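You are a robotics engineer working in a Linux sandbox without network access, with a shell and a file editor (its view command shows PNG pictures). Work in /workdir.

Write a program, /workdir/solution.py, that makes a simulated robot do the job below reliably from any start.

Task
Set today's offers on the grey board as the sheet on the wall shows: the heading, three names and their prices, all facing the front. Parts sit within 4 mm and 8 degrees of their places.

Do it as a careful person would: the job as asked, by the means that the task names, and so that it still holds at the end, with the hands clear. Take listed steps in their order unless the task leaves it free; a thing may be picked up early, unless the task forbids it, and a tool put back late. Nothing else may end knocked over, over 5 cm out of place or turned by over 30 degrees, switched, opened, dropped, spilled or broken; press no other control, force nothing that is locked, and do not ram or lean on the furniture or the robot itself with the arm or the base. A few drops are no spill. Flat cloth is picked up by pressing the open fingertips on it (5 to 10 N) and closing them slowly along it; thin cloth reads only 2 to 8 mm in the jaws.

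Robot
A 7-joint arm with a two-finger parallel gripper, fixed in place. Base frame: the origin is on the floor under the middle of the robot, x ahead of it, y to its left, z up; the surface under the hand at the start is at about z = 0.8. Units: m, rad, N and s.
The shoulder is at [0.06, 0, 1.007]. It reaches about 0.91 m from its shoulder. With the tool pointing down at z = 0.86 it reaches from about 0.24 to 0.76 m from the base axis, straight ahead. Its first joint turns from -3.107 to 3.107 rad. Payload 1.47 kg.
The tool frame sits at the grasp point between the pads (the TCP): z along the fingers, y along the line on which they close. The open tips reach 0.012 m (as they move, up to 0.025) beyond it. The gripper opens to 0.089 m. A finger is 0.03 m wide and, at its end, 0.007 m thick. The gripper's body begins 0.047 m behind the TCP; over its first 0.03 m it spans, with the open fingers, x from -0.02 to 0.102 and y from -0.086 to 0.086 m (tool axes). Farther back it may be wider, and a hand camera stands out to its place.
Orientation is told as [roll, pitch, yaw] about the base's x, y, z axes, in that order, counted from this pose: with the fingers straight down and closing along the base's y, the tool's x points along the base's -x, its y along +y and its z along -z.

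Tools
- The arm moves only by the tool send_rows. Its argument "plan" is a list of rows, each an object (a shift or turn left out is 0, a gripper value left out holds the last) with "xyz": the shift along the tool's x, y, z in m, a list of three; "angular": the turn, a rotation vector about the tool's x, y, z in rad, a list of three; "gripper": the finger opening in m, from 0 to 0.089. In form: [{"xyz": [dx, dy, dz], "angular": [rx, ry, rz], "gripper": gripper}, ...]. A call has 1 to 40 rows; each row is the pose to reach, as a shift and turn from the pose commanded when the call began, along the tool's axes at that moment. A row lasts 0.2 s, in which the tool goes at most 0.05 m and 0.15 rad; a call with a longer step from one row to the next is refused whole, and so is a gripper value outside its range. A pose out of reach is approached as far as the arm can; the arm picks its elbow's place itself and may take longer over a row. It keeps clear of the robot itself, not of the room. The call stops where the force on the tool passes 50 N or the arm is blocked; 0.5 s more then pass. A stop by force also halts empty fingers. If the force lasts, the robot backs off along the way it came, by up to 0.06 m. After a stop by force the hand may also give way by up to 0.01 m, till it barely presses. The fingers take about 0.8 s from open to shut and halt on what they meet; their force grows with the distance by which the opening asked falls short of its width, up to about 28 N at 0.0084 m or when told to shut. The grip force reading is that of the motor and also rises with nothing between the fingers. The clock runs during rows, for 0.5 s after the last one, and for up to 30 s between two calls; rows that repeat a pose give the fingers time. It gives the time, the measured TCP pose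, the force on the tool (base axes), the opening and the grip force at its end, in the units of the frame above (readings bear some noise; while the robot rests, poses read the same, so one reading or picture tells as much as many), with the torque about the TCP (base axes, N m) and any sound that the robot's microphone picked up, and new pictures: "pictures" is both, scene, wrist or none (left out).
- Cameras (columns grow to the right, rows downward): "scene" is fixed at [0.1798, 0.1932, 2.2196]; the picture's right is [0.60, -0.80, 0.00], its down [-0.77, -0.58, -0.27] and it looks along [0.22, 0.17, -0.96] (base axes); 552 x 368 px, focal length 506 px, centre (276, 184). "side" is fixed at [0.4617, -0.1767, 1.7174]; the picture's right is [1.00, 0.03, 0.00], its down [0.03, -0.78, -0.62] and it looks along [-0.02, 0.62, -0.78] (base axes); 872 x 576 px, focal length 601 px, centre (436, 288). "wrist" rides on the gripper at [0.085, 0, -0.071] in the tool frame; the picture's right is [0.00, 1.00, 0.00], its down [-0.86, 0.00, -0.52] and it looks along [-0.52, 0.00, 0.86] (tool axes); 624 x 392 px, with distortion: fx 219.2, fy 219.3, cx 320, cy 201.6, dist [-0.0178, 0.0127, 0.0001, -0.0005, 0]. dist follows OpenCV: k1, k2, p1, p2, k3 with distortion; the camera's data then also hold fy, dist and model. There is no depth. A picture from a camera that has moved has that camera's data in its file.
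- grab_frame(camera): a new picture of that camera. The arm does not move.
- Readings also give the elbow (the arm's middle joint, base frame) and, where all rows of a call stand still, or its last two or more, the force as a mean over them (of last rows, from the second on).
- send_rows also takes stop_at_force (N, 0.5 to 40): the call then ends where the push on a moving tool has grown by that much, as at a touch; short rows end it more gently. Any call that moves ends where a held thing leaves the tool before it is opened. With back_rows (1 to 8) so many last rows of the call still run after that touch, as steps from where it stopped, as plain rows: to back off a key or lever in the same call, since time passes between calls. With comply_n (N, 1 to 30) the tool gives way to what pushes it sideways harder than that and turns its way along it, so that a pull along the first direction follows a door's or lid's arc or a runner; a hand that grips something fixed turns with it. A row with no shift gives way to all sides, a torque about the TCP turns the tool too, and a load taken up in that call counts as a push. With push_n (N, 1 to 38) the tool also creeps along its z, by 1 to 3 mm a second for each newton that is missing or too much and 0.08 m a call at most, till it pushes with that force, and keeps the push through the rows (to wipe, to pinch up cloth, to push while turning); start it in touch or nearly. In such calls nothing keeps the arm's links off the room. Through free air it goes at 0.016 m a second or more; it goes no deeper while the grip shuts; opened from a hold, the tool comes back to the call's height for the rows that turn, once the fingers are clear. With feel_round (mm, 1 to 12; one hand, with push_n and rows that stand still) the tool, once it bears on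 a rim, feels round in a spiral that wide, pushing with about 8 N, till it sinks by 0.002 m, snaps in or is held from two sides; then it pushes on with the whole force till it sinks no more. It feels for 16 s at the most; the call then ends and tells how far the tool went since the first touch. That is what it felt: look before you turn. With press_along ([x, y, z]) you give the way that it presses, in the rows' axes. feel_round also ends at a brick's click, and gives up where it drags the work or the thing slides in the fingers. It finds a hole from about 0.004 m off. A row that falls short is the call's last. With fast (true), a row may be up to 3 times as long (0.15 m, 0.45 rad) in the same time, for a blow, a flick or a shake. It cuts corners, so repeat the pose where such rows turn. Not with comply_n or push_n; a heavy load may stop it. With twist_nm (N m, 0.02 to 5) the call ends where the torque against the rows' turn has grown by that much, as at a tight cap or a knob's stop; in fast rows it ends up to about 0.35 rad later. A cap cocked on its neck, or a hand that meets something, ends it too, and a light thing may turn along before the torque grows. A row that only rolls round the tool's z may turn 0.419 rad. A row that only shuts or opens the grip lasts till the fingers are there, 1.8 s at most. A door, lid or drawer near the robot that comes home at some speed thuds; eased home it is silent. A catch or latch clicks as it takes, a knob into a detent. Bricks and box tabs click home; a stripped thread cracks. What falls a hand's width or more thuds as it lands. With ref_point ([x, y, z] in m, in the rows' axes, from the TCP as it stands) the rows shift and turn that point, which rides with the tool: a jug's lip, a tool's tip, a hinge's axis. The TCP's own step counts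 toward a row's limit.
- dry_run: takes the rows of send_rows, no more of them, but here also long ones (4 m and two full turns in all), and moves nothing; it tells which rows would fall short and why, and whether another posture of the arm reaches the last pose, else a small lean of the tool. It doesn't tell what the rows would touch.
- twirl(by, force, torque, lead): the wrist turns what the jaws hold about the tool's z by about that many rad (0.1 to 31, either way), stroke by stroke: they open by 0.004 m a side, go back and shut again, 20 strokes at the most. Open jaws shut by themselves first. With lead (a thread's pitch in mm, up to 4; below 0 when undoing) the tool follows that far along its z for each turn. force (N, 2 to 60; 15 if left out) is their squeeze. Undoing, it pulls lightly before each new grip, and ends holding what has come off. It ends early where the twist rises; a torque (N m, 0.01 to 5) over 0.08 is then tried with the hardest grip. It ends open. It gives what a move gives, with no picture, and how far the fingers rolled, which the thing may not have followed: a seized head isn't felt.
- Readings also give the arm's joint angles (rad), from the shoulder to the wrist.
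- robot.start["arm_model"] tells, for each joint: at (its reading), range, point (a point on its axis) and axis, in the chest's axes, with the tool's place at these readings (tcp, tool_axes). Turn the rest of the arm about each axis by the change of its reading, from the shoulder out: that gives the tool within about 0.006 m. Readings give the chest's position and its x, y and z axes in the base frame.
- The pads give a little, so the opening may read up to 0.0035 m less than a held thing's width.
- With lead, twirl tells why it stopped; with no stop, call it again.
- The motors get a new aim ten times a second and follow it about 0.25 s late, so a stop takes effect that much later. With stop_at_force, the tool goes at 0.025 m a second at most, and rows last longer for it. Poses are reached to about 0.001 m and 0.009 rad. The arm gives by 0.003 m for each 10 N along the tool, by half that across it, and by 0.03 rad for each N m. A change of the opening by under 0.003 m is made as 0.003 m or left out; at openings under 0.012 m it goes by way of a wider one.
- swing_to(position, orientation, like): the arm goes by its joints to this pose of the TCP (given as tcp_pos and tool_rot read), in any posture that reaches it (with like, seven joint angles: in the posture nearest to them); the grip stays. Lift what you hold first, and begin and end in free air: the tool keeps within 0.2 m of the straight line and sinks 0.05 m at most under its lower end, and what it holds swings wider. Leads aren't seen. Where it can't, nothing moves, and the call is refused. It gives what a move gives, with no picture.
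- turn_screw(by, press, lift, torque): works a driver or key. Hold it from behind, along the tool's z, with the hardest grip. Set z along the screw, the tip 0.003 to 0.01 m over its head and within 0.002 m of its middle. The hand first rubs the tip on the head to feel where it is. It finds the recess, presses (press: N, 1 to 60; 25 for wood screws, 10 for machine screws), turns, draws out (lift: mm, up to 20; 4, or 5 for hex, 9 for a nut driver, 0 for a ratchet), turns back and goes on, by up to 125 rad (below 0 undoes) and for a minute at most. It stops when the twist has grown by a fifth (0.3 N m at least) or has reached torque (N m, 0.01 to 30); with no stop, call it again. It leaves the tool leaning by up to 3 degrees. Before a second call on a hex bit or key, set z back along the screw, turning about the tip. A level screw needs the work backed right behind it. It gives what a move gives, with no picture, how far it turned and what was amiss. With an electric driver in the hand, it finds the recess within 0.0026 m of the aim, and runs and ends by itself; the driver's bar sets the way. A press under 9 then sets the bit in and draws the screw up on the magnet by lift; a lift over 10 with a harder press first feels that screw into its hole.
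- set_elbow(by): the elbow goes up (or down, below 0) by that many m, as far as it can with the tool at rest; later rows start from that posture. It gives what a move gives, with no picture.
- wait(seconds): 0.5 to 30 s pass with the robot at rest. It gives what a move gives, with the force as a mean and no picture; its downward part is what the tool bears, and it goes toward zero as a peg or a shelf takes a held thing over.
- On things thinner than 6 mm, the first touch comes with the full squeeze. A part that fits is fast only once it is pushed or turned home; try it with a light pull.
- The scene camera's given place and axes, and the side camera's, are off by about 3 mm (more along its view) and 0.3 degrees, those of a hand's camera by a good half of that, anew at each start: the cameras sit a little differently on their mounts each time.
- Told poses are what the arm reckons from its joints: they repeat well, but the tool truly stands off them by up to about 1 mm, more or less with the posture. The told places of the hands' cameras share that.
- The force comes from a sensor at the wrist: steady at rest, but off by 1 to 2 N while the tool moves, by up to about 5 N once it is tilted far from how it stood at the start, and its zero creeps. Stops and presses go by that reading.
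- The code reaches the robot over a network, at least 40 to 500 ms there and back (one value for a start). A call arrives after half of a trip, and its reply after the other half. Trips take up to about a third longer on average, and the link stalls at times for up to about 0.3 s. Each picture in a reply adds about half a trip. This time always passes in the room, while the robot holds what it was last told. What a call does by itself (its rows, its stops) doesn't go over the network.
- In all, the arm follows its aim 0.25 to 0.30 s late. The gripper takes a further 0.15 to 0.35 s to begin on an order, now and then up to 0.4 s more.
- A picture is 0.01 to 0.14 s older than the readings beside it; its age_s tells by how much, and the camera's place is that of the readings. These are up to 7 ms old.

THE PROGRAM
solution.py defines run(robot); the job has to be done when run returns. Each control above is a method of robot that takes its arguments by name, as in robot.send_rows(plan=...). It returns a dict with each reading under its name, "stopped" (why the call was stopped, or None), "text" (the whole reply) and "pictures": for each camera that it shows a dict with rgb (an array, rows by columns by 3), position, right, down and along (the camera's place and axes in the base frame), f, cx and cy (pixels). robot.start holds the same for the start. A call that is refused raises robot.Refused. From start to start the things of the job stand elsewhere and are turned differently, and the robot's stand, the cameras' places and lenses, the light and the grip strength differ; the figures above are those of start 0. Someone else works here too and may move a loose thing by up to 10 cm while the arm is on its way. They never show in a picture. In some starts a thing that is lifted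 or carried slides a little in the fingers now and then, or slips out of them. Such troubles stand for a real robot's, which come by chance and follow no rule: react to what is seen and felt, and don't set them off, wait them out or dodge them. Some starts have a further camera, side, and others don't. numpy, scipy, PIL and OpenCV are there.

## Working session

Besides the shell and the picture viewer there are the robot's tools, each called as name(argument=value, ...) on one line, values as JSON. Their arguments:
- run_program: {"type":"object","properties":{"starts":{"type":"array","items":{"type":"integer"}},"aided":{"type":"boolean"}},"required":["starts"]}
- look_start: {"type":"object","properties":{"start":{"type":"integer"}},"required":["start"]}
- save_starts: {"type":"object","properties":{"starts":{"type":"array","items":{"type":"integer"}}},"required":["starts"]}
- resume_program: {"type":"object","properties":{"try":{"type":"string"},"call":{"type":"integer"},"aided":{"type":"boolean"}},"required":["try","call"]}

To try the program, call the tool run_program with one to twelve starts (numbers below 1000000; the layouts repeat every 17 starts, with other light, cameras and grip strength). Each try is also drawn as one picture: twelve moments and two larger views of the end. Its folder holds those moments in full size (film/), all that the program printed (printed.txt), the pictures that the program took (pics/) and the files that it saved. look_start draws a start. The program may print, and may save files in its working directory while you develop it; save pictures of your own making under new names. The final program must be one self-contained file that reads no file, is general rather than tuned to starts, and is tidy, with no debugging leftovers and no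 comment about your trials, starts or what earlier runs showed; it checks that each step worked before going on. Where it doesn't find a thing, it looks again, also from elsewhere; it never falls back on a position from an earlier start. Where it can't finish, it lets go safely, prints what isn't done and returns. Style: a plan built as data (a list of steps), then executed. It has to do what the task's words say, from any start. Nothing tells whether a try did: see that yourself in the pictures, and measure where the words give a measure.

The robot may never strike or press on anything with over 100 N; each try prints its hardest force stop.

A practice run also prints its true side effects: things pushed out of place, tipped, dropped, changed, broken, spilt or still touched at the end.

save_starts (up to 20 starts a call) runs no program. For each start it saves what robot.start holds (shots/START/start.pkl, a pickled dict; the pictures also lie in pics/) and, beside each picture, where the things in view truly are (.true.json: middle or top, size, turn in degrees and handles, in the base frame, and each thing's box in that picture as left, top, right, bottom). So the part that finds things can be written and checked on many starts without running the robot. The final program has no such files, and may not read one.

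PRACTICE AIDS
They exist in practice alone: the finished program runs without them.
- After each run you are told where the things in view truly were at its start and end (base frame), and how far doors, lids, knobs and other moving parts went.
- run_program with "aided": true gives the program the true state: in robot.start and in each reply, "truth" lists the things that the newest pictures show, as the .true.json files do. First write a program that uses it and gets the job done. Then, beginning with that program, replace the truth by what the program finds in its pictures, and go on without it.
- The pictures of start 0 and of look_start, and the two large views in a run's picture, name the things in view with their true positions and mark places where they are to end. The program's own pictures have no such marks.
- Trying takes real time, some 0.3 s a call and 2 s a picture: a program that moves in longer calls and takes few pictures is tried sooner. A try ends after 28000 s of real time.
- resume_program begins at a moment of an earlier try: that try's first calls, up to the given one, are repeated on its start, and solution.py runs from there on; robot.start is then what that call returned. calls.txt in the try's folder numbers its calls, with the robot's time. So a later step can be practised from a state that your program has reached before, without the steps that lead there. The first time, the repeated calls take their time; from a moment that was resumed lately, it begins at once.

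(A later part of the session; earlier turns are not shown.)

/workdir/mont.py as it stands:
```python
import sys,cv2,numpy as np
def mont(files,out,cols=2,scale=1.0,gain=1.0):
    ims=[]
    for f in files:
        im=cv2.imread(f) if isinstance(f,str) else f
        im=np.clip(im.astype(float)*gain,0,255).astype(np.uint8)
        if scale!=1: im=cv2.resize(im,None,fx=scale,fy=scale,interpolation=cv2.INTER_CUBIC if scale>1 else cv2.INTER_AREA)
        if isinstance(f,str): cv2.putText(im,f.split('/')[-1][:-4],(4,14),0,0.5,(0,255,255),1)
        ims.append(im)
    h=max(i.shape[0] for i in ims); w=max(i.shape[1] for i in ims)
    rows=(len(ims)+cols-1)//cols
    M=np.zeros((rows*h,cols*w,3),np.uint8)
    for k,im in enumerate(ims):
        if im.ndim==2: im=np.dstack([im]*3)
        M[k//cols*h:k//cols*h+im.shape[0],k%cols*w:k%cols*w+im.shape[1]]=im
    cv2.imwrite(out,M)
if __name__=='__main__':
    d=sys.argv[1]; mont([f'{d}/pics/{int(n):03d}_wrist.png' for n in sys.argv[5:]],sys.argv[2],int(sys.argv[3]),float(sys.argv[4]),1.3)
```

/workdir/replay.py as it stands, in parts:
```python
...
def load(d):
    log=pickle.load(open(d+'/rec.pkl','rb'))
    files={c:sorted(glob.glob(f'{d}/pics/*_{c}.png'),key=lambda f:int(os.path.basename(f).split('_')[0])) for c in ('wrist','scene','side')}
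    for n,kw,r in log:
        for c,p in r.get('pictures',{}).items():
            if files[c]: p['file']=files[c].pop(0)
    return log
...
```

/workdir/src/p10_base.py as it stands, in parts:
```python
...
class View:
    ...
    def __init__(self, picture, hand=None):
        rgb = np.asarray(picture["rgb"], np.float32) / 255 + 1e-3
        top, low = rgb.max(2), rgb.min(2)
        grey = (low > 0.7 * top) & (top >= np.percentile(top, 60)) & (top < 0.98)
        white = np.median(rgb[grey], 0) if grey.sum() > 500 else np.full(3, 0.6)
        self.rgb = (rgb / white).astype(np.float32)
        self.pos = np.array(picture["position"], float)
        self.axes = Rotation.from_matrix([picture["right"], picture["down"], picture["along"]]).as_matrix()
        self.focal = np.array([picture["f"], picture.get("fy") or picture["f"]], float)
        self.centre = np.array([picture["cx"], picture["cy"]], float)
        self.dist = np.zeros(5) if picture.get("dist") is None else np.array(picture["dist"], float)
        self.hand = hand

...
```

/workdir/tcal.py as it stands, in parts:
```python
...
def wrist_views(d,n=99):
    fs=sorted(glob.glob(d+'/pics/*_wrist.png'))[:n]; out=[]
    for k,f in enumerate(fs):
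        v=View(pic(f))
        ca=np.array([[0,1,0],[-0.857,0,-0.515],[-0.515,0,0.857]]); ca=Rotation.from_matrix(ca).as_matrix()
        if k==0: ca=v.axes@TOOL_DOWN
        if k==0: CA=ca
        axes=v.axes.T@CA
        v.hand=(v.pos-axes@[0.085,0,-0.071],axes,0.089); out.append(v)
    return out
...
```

```bash
cd /workdir; sed -n 1450,1815p solution.py
```

```text
            pose = self.grasp_pose(holder, slot, 0.064).plus(-pull * self.counter.axes[:, 1])
            if pose.spare_reach() > 0.008 and self.wall - self.counter.local(pose.pos)[1] > WALL_ROOM:
                break
        return pull

    def close_on(self, holder, slot):
        """Grips the part in a slot. If it is not where it had been, finds the holder anew and returns False."""
        arm = self.arm
        view = arm.look(*self.way_to(self.grasp_pose(holder, slot, 0.045)), grip=AJAR)
        fitted, _, share = fit_rack(holder, [view], (8, 5, 3, 2), (0.004, 0.004, 0.00005, 0.03), with_parts=True)
        if share > 0.6:
            holder.origin, holder.yaw = fitted.origin, fitted.yaw
            if arm.move(self.grasp_pose(holder, slot, 0.03), self.grasp_pose(holder, slot), guard=4):
                arm.go(grip=0.0)
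                if abs(arm.opening - THICK) < 0.004:
                    return True
            self.let_go()
        self.relocate(holder)
        return False

    def let_go(self):
        arm = self.arm
        arm.move(grip=min(max(arm.opening, THICK) + 0.012, WIDE_OPEN))
        self.grip = None
        arm.move(arm.pose.plus(0.045 * arm.pose.frame[:, 2]).within_reach(0.002), step=0.025)

    def slide(self, holder, shift):
        """Slides a holder over the counter by a part that stands in it."""
        ends = [holder, replace(holder, origin=holder.origin + shift)]
        handle = min(holder.parts, key=lambda slot: (max(self.shortfall(end, slot) for end in ends),
                                                     abs(holder.slots[slot][0]), abs(holder.slots[slot][1])))
        if self.close_on(holder, handle):
            start = self.arm.pose
            self.arm.move(start.plus(shift), guard=15)
            moved = (self.arm.pose.pos - start.pos) * [1, 1, 0]
            holder.origin, holder.slid = holder.origin + moved, holder.slid + moved
            self.let_go()

    def take(self, part):
        holder, misses = part.rack, 0
        for _ in range(6):
            if self.shortfall(holder, part.slot) > 0:
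                pull = max(self.shortfall(holder, other.slot) for other in self.wanted if other.rack is holder)
                self.slide(holder, -(pull + 0.006) * self.counter.axes[:, 1])
            elif self.close_on(holder, part.slot):
                self.grip = Grip(-GRIP_HEIGHT * UP, self.side(self.arm.pose.pos) > 0)
                part.lose(self.arm.pose.pos)
                self.carry(*(self.arm.pose.plus(height * UP) for height in (0.006, 0.016, 0.035, 0.064)))
                return
            elif (misses := misses + 1) == 3:
                part.lose(holder.rim(part.slot))
                break
        raise Trouble("the part could not be taken")

    def put_back(self, holder):
        for _ in range(3):
            if np.linalg.norm(holder.slid) > 0.01:
                self.slide(holder, -holder.slid)
        if np.linalg.norm(holder.slid) > 0.01:
            raise Trouble("the holder would not slide")

    # ------------------------------------------------------------ taking a part that has fallen

    def look_round(self, centre, yaw, height):
        """Views of a place from four sides, from this height or as low as the things around it allow."""
        arm, room, views, poses = self.arm, self.room().grown(0.02), [], []
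        for gaze in yaw + np.pi / 2 * np.arange(4):
            pose = arm.camera_at(centre + turn("z", gaze) @ [-0.09, 0.0, height], gaze)
            camera_back = -0.11 * np.sin(pose.yaw - self.counter.yaw)
            pose = self.forward_to(pose, self.wall - 0.11 - max(0.0, camera_back - 0.04))
            pose = pose.at_least(0.015 + room.clear_height([pose], hand_points(WIDE_OPEN, WIDE_OPEN)))
            poses.append(pose.within_reach())
        poses.sort(key=lambda pose: pose.yaw)
        for pose in poses[::1 if arm.pose.yaw < np.mean([pose.yaw for pose in poses]) else -1]:
            try:
                views.append(arm.look(*self.way_to(pose), grip=WIDE_OPEN))
            except Trouble:
                continue
        if len(views) < 2:
            raise Trouble("the place could not be looked at")
        return views

    def spot(self, part, place, seed):
        """Looks for a fallen part from high over a place."""
        views = self.look_round(place, self.counter.yaw, 0.26)
        for holder in self.holders:
            fitted, _, share = fit_rack(holder, views, (5, 3, 2), (0.002, 0.002, 0.0001, 0.01), with_parts=True)
            if share > 0.6:
                holder.origin, holder.yaw = fitted.origin, fitted.yaw
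        part.box, _ = find_loose(part, views, self.room(part), place, 0.2, seed)

    def search(self, part):
        """Looks for a fallen part till close views bear out where it was thought. Tells if its front was seen."""
        places = [part.place, part.place, self.counter.world([*FREE_SPOTS[0], 0]), self.board.origin]
        places += [holder.origin for holder in self.holders]
        expected = part.box.axes if part.box else np.diag(UP)
        self.arm.move(self.arm.pose.at_least(SAFE_Z).within_reach(0.005))
        for count in range(9):
            self.mind_elbow()
            if not part.box and not places:
                break
            if not part.box and count == 1:
                for rack in [self.board] + self.holders:
                    with suppress(Trouble):
                        self.relocate(rack)
            if not part.box:
                self.spot(part, places.pop(0), count)
            thought, room = part.box, self.room(part)
            level = thought.axes[:, np.abs(thought.axes[2]).argmin()]
            views = self.look_round(thought.centre, np.arctan2(level[1], level[0]) + 0.35, 0.15)
            part.box, merit = find_loose(part, views, room, thought.centre, 0.04 + part.length / 2, count)
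            if merit < 0.12:
                part.box = None
            elif np.linalg.norm(part.box.centre - thought.centre) < 0.01:
                part.box, front_seen = facing(part, part.box, views, room, expected)
                return front_seen
        raise Trouble("the fallen part was not found")

    def drag(self, part):
        """Draws a fallen part into the open with the shut fingertips. Returns False if there is no way to."""
        arm, room, box = self.arm, self.room(), part.box
        for pose, shift in drags(box, self.room(part), part.drawn)[:12]:
            there = self.way_to(pose.plus(0.012 * UP), room=room)
            if arm.reaches(there + [pose, pose.plus(shift)]):
                part.drawn.append((box.centre, unit(shift)))
                arm.go(*there, grip=0.0)
                if not arm.move(pose.plus(-0.006 * UP), guard=2.5, step=0.002):
                    arm.draw_along(shift)
                    part.lose(box.centre + shift)
                    part.box = replace(box, centre=box.centre + shift)
                arm.move(arm.pose.plus(0.02 * UP).within_reach(0.002), step=0.01)
                return True
        return False

    def make_room(self, part):
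        """Slides the holder next to a fallen part a little away from the board."""
        side = self.side(part.box.centre)
        outward = side * self.counter.axes[:, 0]
        holder = next(holder for holder in self.holders if self.side(holder.origin) == side)
        if holder.slid @ outward > 0.03 or abs(self.board.local(part.box.centre)[0]) > 0.2:
            raise Trouble("the fallen part lies where the fingers cannot get at it")
        self.slide(holder, 0.02 * outward)

    def regrasps(self, part, front_seen):
        """The grasps of a fallen part that the arm can do, each with its way there and on to where it is put."""
        room, others = self.room(), self.room(part)
        for grasp in islice(grasps(part.box, front_seen, others), 60):
            there = self.way_to(grasp.stand_off(grasp.pose), room=room) + [grasp.pose]
            if grasp.up is None:
                if self.arm.reaches(there):
                    yield grasp, there, None
                continue
            for rest in islice(resting_poses(grasp, others), 3):
                onward = self.way_to(rest.plus(0.008 * UP), grasp.pose, grasp.held, others)
                if self.arm.reaches(there + onward + [rest, grasp.stand_off(rest)]):
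                    yield grasp, there, onward + [rest]
                    break

    def pick(self, grasp, there):
        """Grips a fallen part and lifts it a little. Returns False if it did not get hold of it."""
        arm = self.arm
        arm.go(*there[:-2], there[-2].plus(0.03 * UP).within_reach(0.002), grip=grasp.opening)
        arm.move(*there[-2:], guard=4)
        if np.linalg.norm(arm.pose.pos - there[-1].pos) < 0.003:
            arm.move(grip=0.0)
            if -0.005 < arm.opening - grasp.width < 0.002:
                arm.move(arm.pose.plus(0.012 * UP), step=0.004)
                return arm.opening > grasp.width - 0.005
            arm.move(grip=grasp.opening)
        arm.move(there[-2].at_least(arm.pose.pos[2]), guard=10)
        return False

    def put_down(self, part, grasp, onward):
        arm, rest = self.arm, onward[-1]
        self.carry(*onward[:-1], step=0.03)
        self.carry(rest.plus(-0.005 * UP), guard=2.5, step=0.002)
        arm.move(grip=grasp.opening)
        arm.move(grasp.stand_off(arm.pose), step=0.015)
        part.lose(rest.pos)
        part.box = grasp.part_at(rest)

    def recover(self, part):
        """Turns a fallen part over, grasp by grasp, till it can be taken by its upper edge, and takes it."""
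        misses = 0
        for _ in range(10):
            front_seen = self.search(part)
            self.unwind()
            choices = list(islice(self.regrasps(part, front_seen), 1 + misses))
            if not choices:
                if not self.drag(part):
                    self.make_room(part)
                continue
            grasp, there, onward = choices[-1]
            if not self.pick(grasp, there):
                misses += 1
                continue
            part.lose(self.arm.pose.pos)
            if onward is None:
                self.grip = Grip(grasp.held.centre - HEIGHT / 2 * UP, grasp.held.axes[1, 1] < 0)
                return
            self.put_down(part, grasp, [pose.at_least(self.arm.pose.pos[2]) for pose in onward[:1]] + onward[1:])
            misses = 0
        raise Trouble("the fallen part could not be stood up")

    # ------------------------------------------------------------ setting on the board

    def carry(self, *poses, **options):
        """A move with a part in the hand. With a guard it tells whether it ended without a touch."""
        arm = self.arm
        done = arm.move(*poses, **options)
        if arm.opening < 0.003 or "left the tool" in (arm.reply["stopped"] or ""):
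            raise Dropped("the part fell")
        if not done and "guard" not in options:
            raise Trouble(f"the arm did not get through ({arm.reply['stopped'] or 'it fell short'})")
        return done

    def over(self, board, slot, above):
        """The pose that holds the part's lower edge this far over a slot, leaning if the reach is short."""
        foot = board.rim(slot)
        yaw = wound(foot, board.yaw - np.pi * self.grip.reverse)
        for lean in np.radians(np.arange(0, 6.1, 0.5)) * np.cos(yaw - board.yaw):
            if self.grip.pose_for(foot + max(above, 0.0) * UP, yaw, lean).spare_reach() > 0.005:
                break
        return self.grip.pose_for(foot + above * UP, yaw, lean)

    def held_place(self):
        """The middle of the held part's lower edge and the part's axes."""
        pose = self.arm.measured()
        return pose.pos + pose.frame @ self.grip.offset, pose.frame @ self.grip.axes

    def depth(self, slot):
        """How far the held part's lower edge is below the rim of a slot."""
        return self.board.rim(slot)[2] - self.held_place()[0][2]

    def note_touch(self, slot):
        """Takes a touch above a slot as a sign that the part has slid down in the fingers, and backs off."""
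        self.grip.offset += np.clip(self.depth(slot), -MOST_SLIDE, 0.0) * UP
        self.carry(self.arm.pose.plus(0.009 * UP), hold=2, pictures="wrist")

    def bring(self, part, slot):
        """Carries the held part to over its slot, with room for it to have slid down in the fingers."""
        held = Box(self.grip.offset + (HEIGHT / 2 - 0.006) * UP, self.grip.axes, part.half + 0.006 * UP)
        self.carry(*self.way_to(self.over(self.board, slot, MOST_SLIDE), held=held)[:-1])

    def aim(self, part, slot):
        """Looks at the held part over its slot. Measures the grip and returns the board as seen, or None."""
        arm, (x, y) = self.arm, BOARD_SLOTS[slot][:2]
        pose = self.over(self.board, slot, 0.009)
        if any(BOARD_SLOTS[other][1] == y and (BOARD_SLOTS[other][0] > x) == self.grip.reverse
               for other in self.board.parts):
            pose = pose.plus(0.038 * UP + 0.018 * self.board.axes[:, 1]).within_reach(0.003)
            self.carry(arm.pose.at_least(pose.pos[2]).within_reach(0.003))
        if not self.carry(pose, guard=4, hold=1, pictures="wrist"):
            self.note_touch(slot)
        view = arm.view()
        arm.pose = Pose.of(*view.hand[:2], arm.pose.yaw)
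        self.grip = fit_grip(view, part.length, self.grip)
        foot, axes = self.held_place()

        def behind_part(points, view):
            return hidden((points - foot) @ axes, (view.pos - foot) @ axes, [part_block(part.length, 0.002)])
        board, _, share = fit_rack(self.board, [view], (4, 3, 2), (0.002, 0.002, 0.0001, 0.004),
                                   cover=behind_part, few=6)
        return board if share > 0.7 else None

    def insert(self, part, slot):
        """Lowers the held part into its slot. If it meets the rim, it feels its way in."""
        board_checked = False
        for count in range(6):
            board = self.aim(part, slot)
            if not board_checked and (not board or count == 2):
                self.relocate(self.board)
                self.grip, board_checked = replace(self.grip, offset=-GRIP_HEIGHT * UP), True
                self.bring(part, slot)
                continue
            board = board or self.board
            ready, home = self.over(board, slot, 0.004), self.over(board, slot, -SLOT_DEPTH - 0.002)
            self.carry(ready.at_least(self.arm.pose.pos[2] - 0.005), ready, home, guard=5, step=0.003)
            if -0.004 < self.depth(slot) < 0.008:
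                self.carry(home, guard=7, step=0.002)
            if -0.004 < self.depth(slot) < 0.008:
                self.arm.feel_round()
            if self.depth(slot) > 0.008 and self.arm.holding:
                return
            self.note_touch(slot)
        raise Trouble("the part does not go into its slot")

    def put_aside(self, part):
        """Stands what the hand holds on the free counter in front of the board."""
        arm, room = self.arm, self.room().grown(0.03)
        spot = max((self.counter.world([x, y, 0.18]) for x, y in FREE_SPOTS), key=room.clearance)
        arm.move(*self.way_to(Pose(spot, wound(spot, self.counter.yaw)), held=Box(-0.03 * UP, np.eye(3), part.half)))
        arm.move(Pose(arm.pose.pos * [1, 1, 0] + (COUNTER_Z + 0.02) * UP, *arm.pose.angles), guard=3)
        part.lose(arm.pose.pos)
        part.box = Box(part.place + HEIGHT / 2 * UP, self.counter.axes, part.half)
        self.let_go()

    def set_part(self, part, slot):
        failures = 0
        for _ in range(8):
            try:
                self.mind_elbow()
                (self.take if part.rack else self.recover)(part)
                self.bring(part, slot)
                self.insert(part, slot)
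            except Dropped:
                part.lose(self.arm.pose.pos)
                self.grip = None
            except Exception:
                if self.arm.holding:
                    self.put_aside(part)
                if (failures := failures + 1) == 3:
                    raise
            else:
                self.let_go()
                self.board.parts[slot], part.rack, part.slot = part, self.board, slot
                return
        raise Trouble("the part keeps falling")

    # ------------------------------------------------------------ the end

    def faults(self):
        """Looks at the board from the front. Returns the slots that do not show their field of the sheet."""
        self.mind_elbow()
        views = [self.look_from(self.board, (x, y, z), np.pi / 2, -0.35)
                 for x, y, z in ((0.05, -0.19, 0.19), (-0.04, -0.1, 0.24))]
        scores = [likeness(field, face_of(self.board, slot, views)) for slot, field in enumerate(self.fields)]
        return [slot for slot, score in enumerate(scores) if score < 0.8]

    def check_board(self):
        faults = self.faults()
        if len(faults) > 3:
            self.relocate(self.board)
            faults = self.faults()
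        for slot in faults:
            part = self.wanted[slot]
            if part.rack is self.board:
                part.lose(self.board.rim(slot))
            attempt(Step(f"set {slot_name(slot)} anew", self.set_part, (part, slot)))
        if faults and (faults := self.faults()):
            raise Trouble("not right: " + ", ".join(map(slot_name, faults)))


def attempt(step):
    """Runs a step. Says so if it did not work."""
    try:
        step.action(*step.arguments)
    except Exception as trouble:
        print(f"Could not {step.what}: {trouble}.")
        return False
    return True


def run(robot):
    arm = Arm(robot)
    for _ in range(3):
        job = Job(arm)
        surveyed = all(attempt(step) for step in job.survey_plan())
        if surveyed:
            for step in job.work_plan() + job.closing_plan():
                attempt(step)
        if job.counter:
            attempt(Step("move the hand clear", job.overview))
        if surveyed:
            return
    print("Not done: the offers are not set.")
```

```bash
cd /workdir; python3 - <<'E'
import json,glob,os,numpy as np,cv2
from mont import mont
for d in sorted(glob.glob('runs/022_*')+glob.glob('runs/023_*')):
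    fs=sorted(glob.glob(d+'/pics/*_wrist.json'))
    P=[(int(os.path.basename(f)[:3]),json.load(open(f))) for f in fs]
    rounds=[];i=0
    def yaw(j): r=j['right']; return np.arctan2(r[1],r[0])
    while i<len(P)-2:
        g=[P[i]]
        while i+len(g)<len(P) and len(g)<4:
            a,b=g[-1][1],P[i+len(g)][1]
            dy=abs((yaw(a)-yaw(b)+np.pi)%(2*np.pi)-np.pi)
            if abs(dy-np.pi/2)<0.06 and P[i+len(g)][0]-g[-1][0]<=3: g.append(P[i+len(g)])
            else: break
        if len(g)>=3:
            rounds.append((g[0][0],len(g),round(float(np.median([x[1]['position'][2] for x in g])),2))); i+=len(g)
        else: i+=1
    print(d,rounds)
im=cv2.imread('runs/023_start410/film.png'); print(im.shape)
print(cv2.imread('runs/023_start410/film/11_566s.png').shape)
ims=[]
for d in sorted(glob.glob('runs/023_*')):
    fs=sorted(glob.glob(d+'/pics/*_wrist.png'))
    im=cv2.imread(fs[-3]); im=im[20:300,130:510].copy()
    cv2.putText(im,d.split('start')[1],(4,16),0,0.6,(0,255,255),2); ims.append(im)
mont(ims,'tmp/end023.png',4,1.25,1.3)
E
```

```text
runs/022_start202 [(5, 3, 1.05), (20, 3, 0.97)]
runs/022_start211 [(5, 3, 1.05)]
runs/022_start400 [(5, 3, 1.05), (176, 4, 1.06), (180, 4, 0.99)]
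runs/022_start401 [(7, 3, 1.05), (19, 3, 0.97)]
runs/022_start402 [(5, 3, 1.05), (17, 3, 0.97)]
runs/022_start403 [(5, 3, 1.05)]
runs/022_start404 [(5, 3, 1.05), (17, 3, 0.97)]
runs/022_start405 [(5, 3, 1.05)]
runs/022_start406 [(5, 3, 1.05), (17, 3, 0.97), (67, 4, 1.06), (73, 3, 0.98)]
runs/022_start407 [(5, 3, 1.05), (163, 4, 1.06), (168, 3, 0.99), (173, 4, 0.97), (178, 4, 1.06), (183, 4, 1.01), (202, 3, 0.96), (219, 4, 0.97)]
runs/022_start408 [(5, 3, 1.05), (17, 3, 0.97), (122, 3, 1.06), (125, 4, 0.98), (161, 4, 0.97)]
runs/022_start409 [(7, 3, 1.04), (24, 3, 0.97)]
runs/023_start23456 [(5, 3, 1.05), (17, 3, 0.97)]
runs/023_start345678 [(5, 3, 1.05), (17, 3, 0.97)]
runs/023_start410 [(5, 3, 1.05), (115, 4, 1.06), (120, 4, 0.97), (140, 4, 0.95), (158, 4, 0.97)]
runs/023_start411 [(5, 3, 1.05), (17, 3, 0.97)]
runs/023_start412 [(5, 3, 1.05)]
runs/023_start413 [(5, 3, 1.05), (17, 3, 0.97)]
runs/023_start414 [(7, 3, 1.05)]
runs/023_start415 [(5, 3, 1.05)]
runs/023_start416 [(5, 3, 1.05), (117, 4, 1.06), (122, 4, 0.99)]
runs/023_start7001 [(5, 3, 1.05), (69, 4, 1.06), (77, 3, 0.98)]
runs/023_start876543 [(5, 3, 1.05), (17, 3, 0.97)]
runs/023_start90210 [(5, 3, 1.05), (40, 4, 1.06), (46, 3, 0.98), (184, 4, 1.06), (189, 4, 0.98)]
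(1000, 1280, 3)
(400, 640, 3)
```

View /workdir/tmp/end023.png

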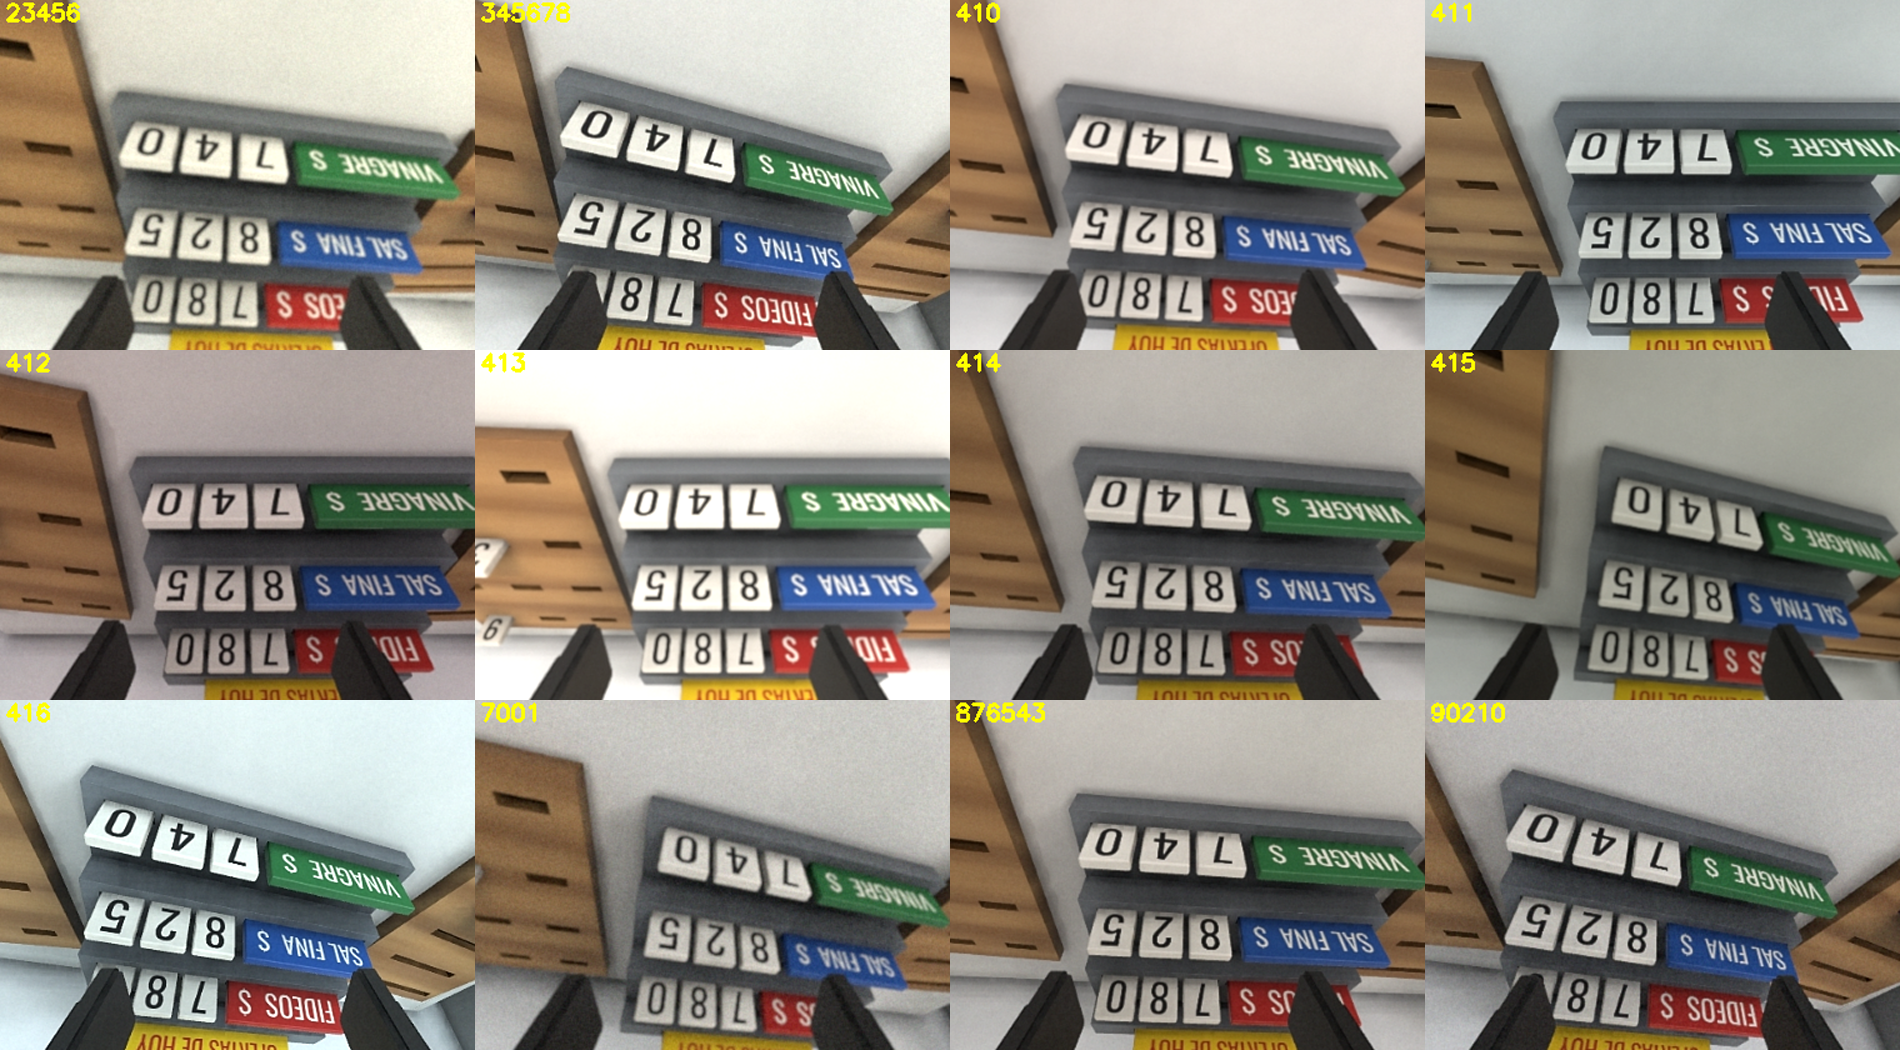

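```bash
cd /workdir; python3 - <<'E'
import cv2,os
from mont import mont
cases=[('022_start400',180),('022_start406',73),('022_start407',168),('022_start407',183),('022_start408',125),('023_start410',120),('023_start416',122),('023_start7001',77),('023_start90210',46),('023_start90210',189)]
ims=[]
for d,n in cases:
    got=0;k=n
    while got<3:
        f=f'runs/{d}/pics/{k:03d}_wrist.png'; k+=1
        if not os.path.exists(f): continue
        im=cv2.imread(f)[80:320,165:475].copy()
        cv2.putText(im,f"{d.split('start')[1]}:{k-1}",(4,16),0,0.55,(0,0,255),2); ims.append(im); got+=1
mont(ims,'tmp/falls_all.png',6,1.0,1.15)
E
cd runs/023_start413; awk 'NR>1{d=$2-p; if(d>12) print $0, d} {p=$2}' calls.txt
```

```text
(no output)
```

View /workdir/tmp/falls_all.png

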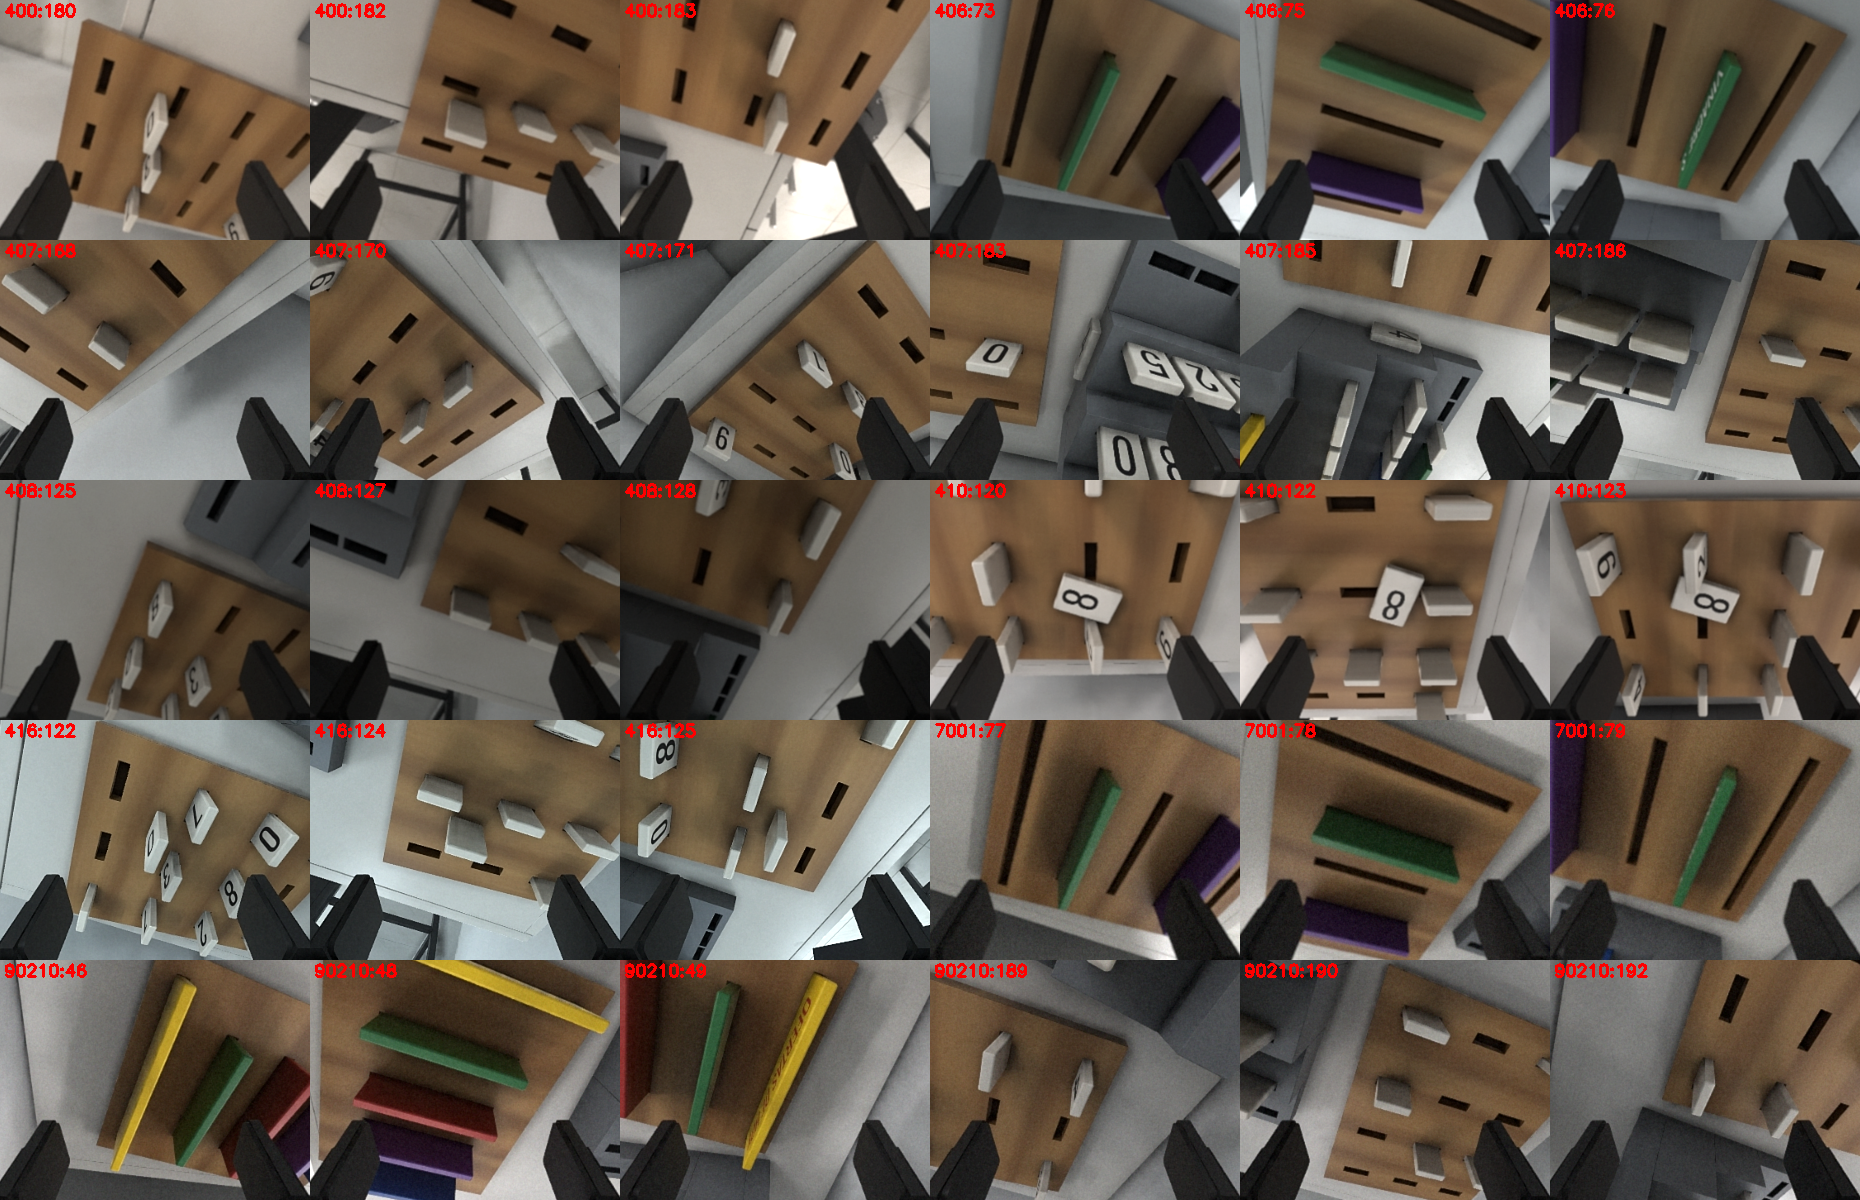

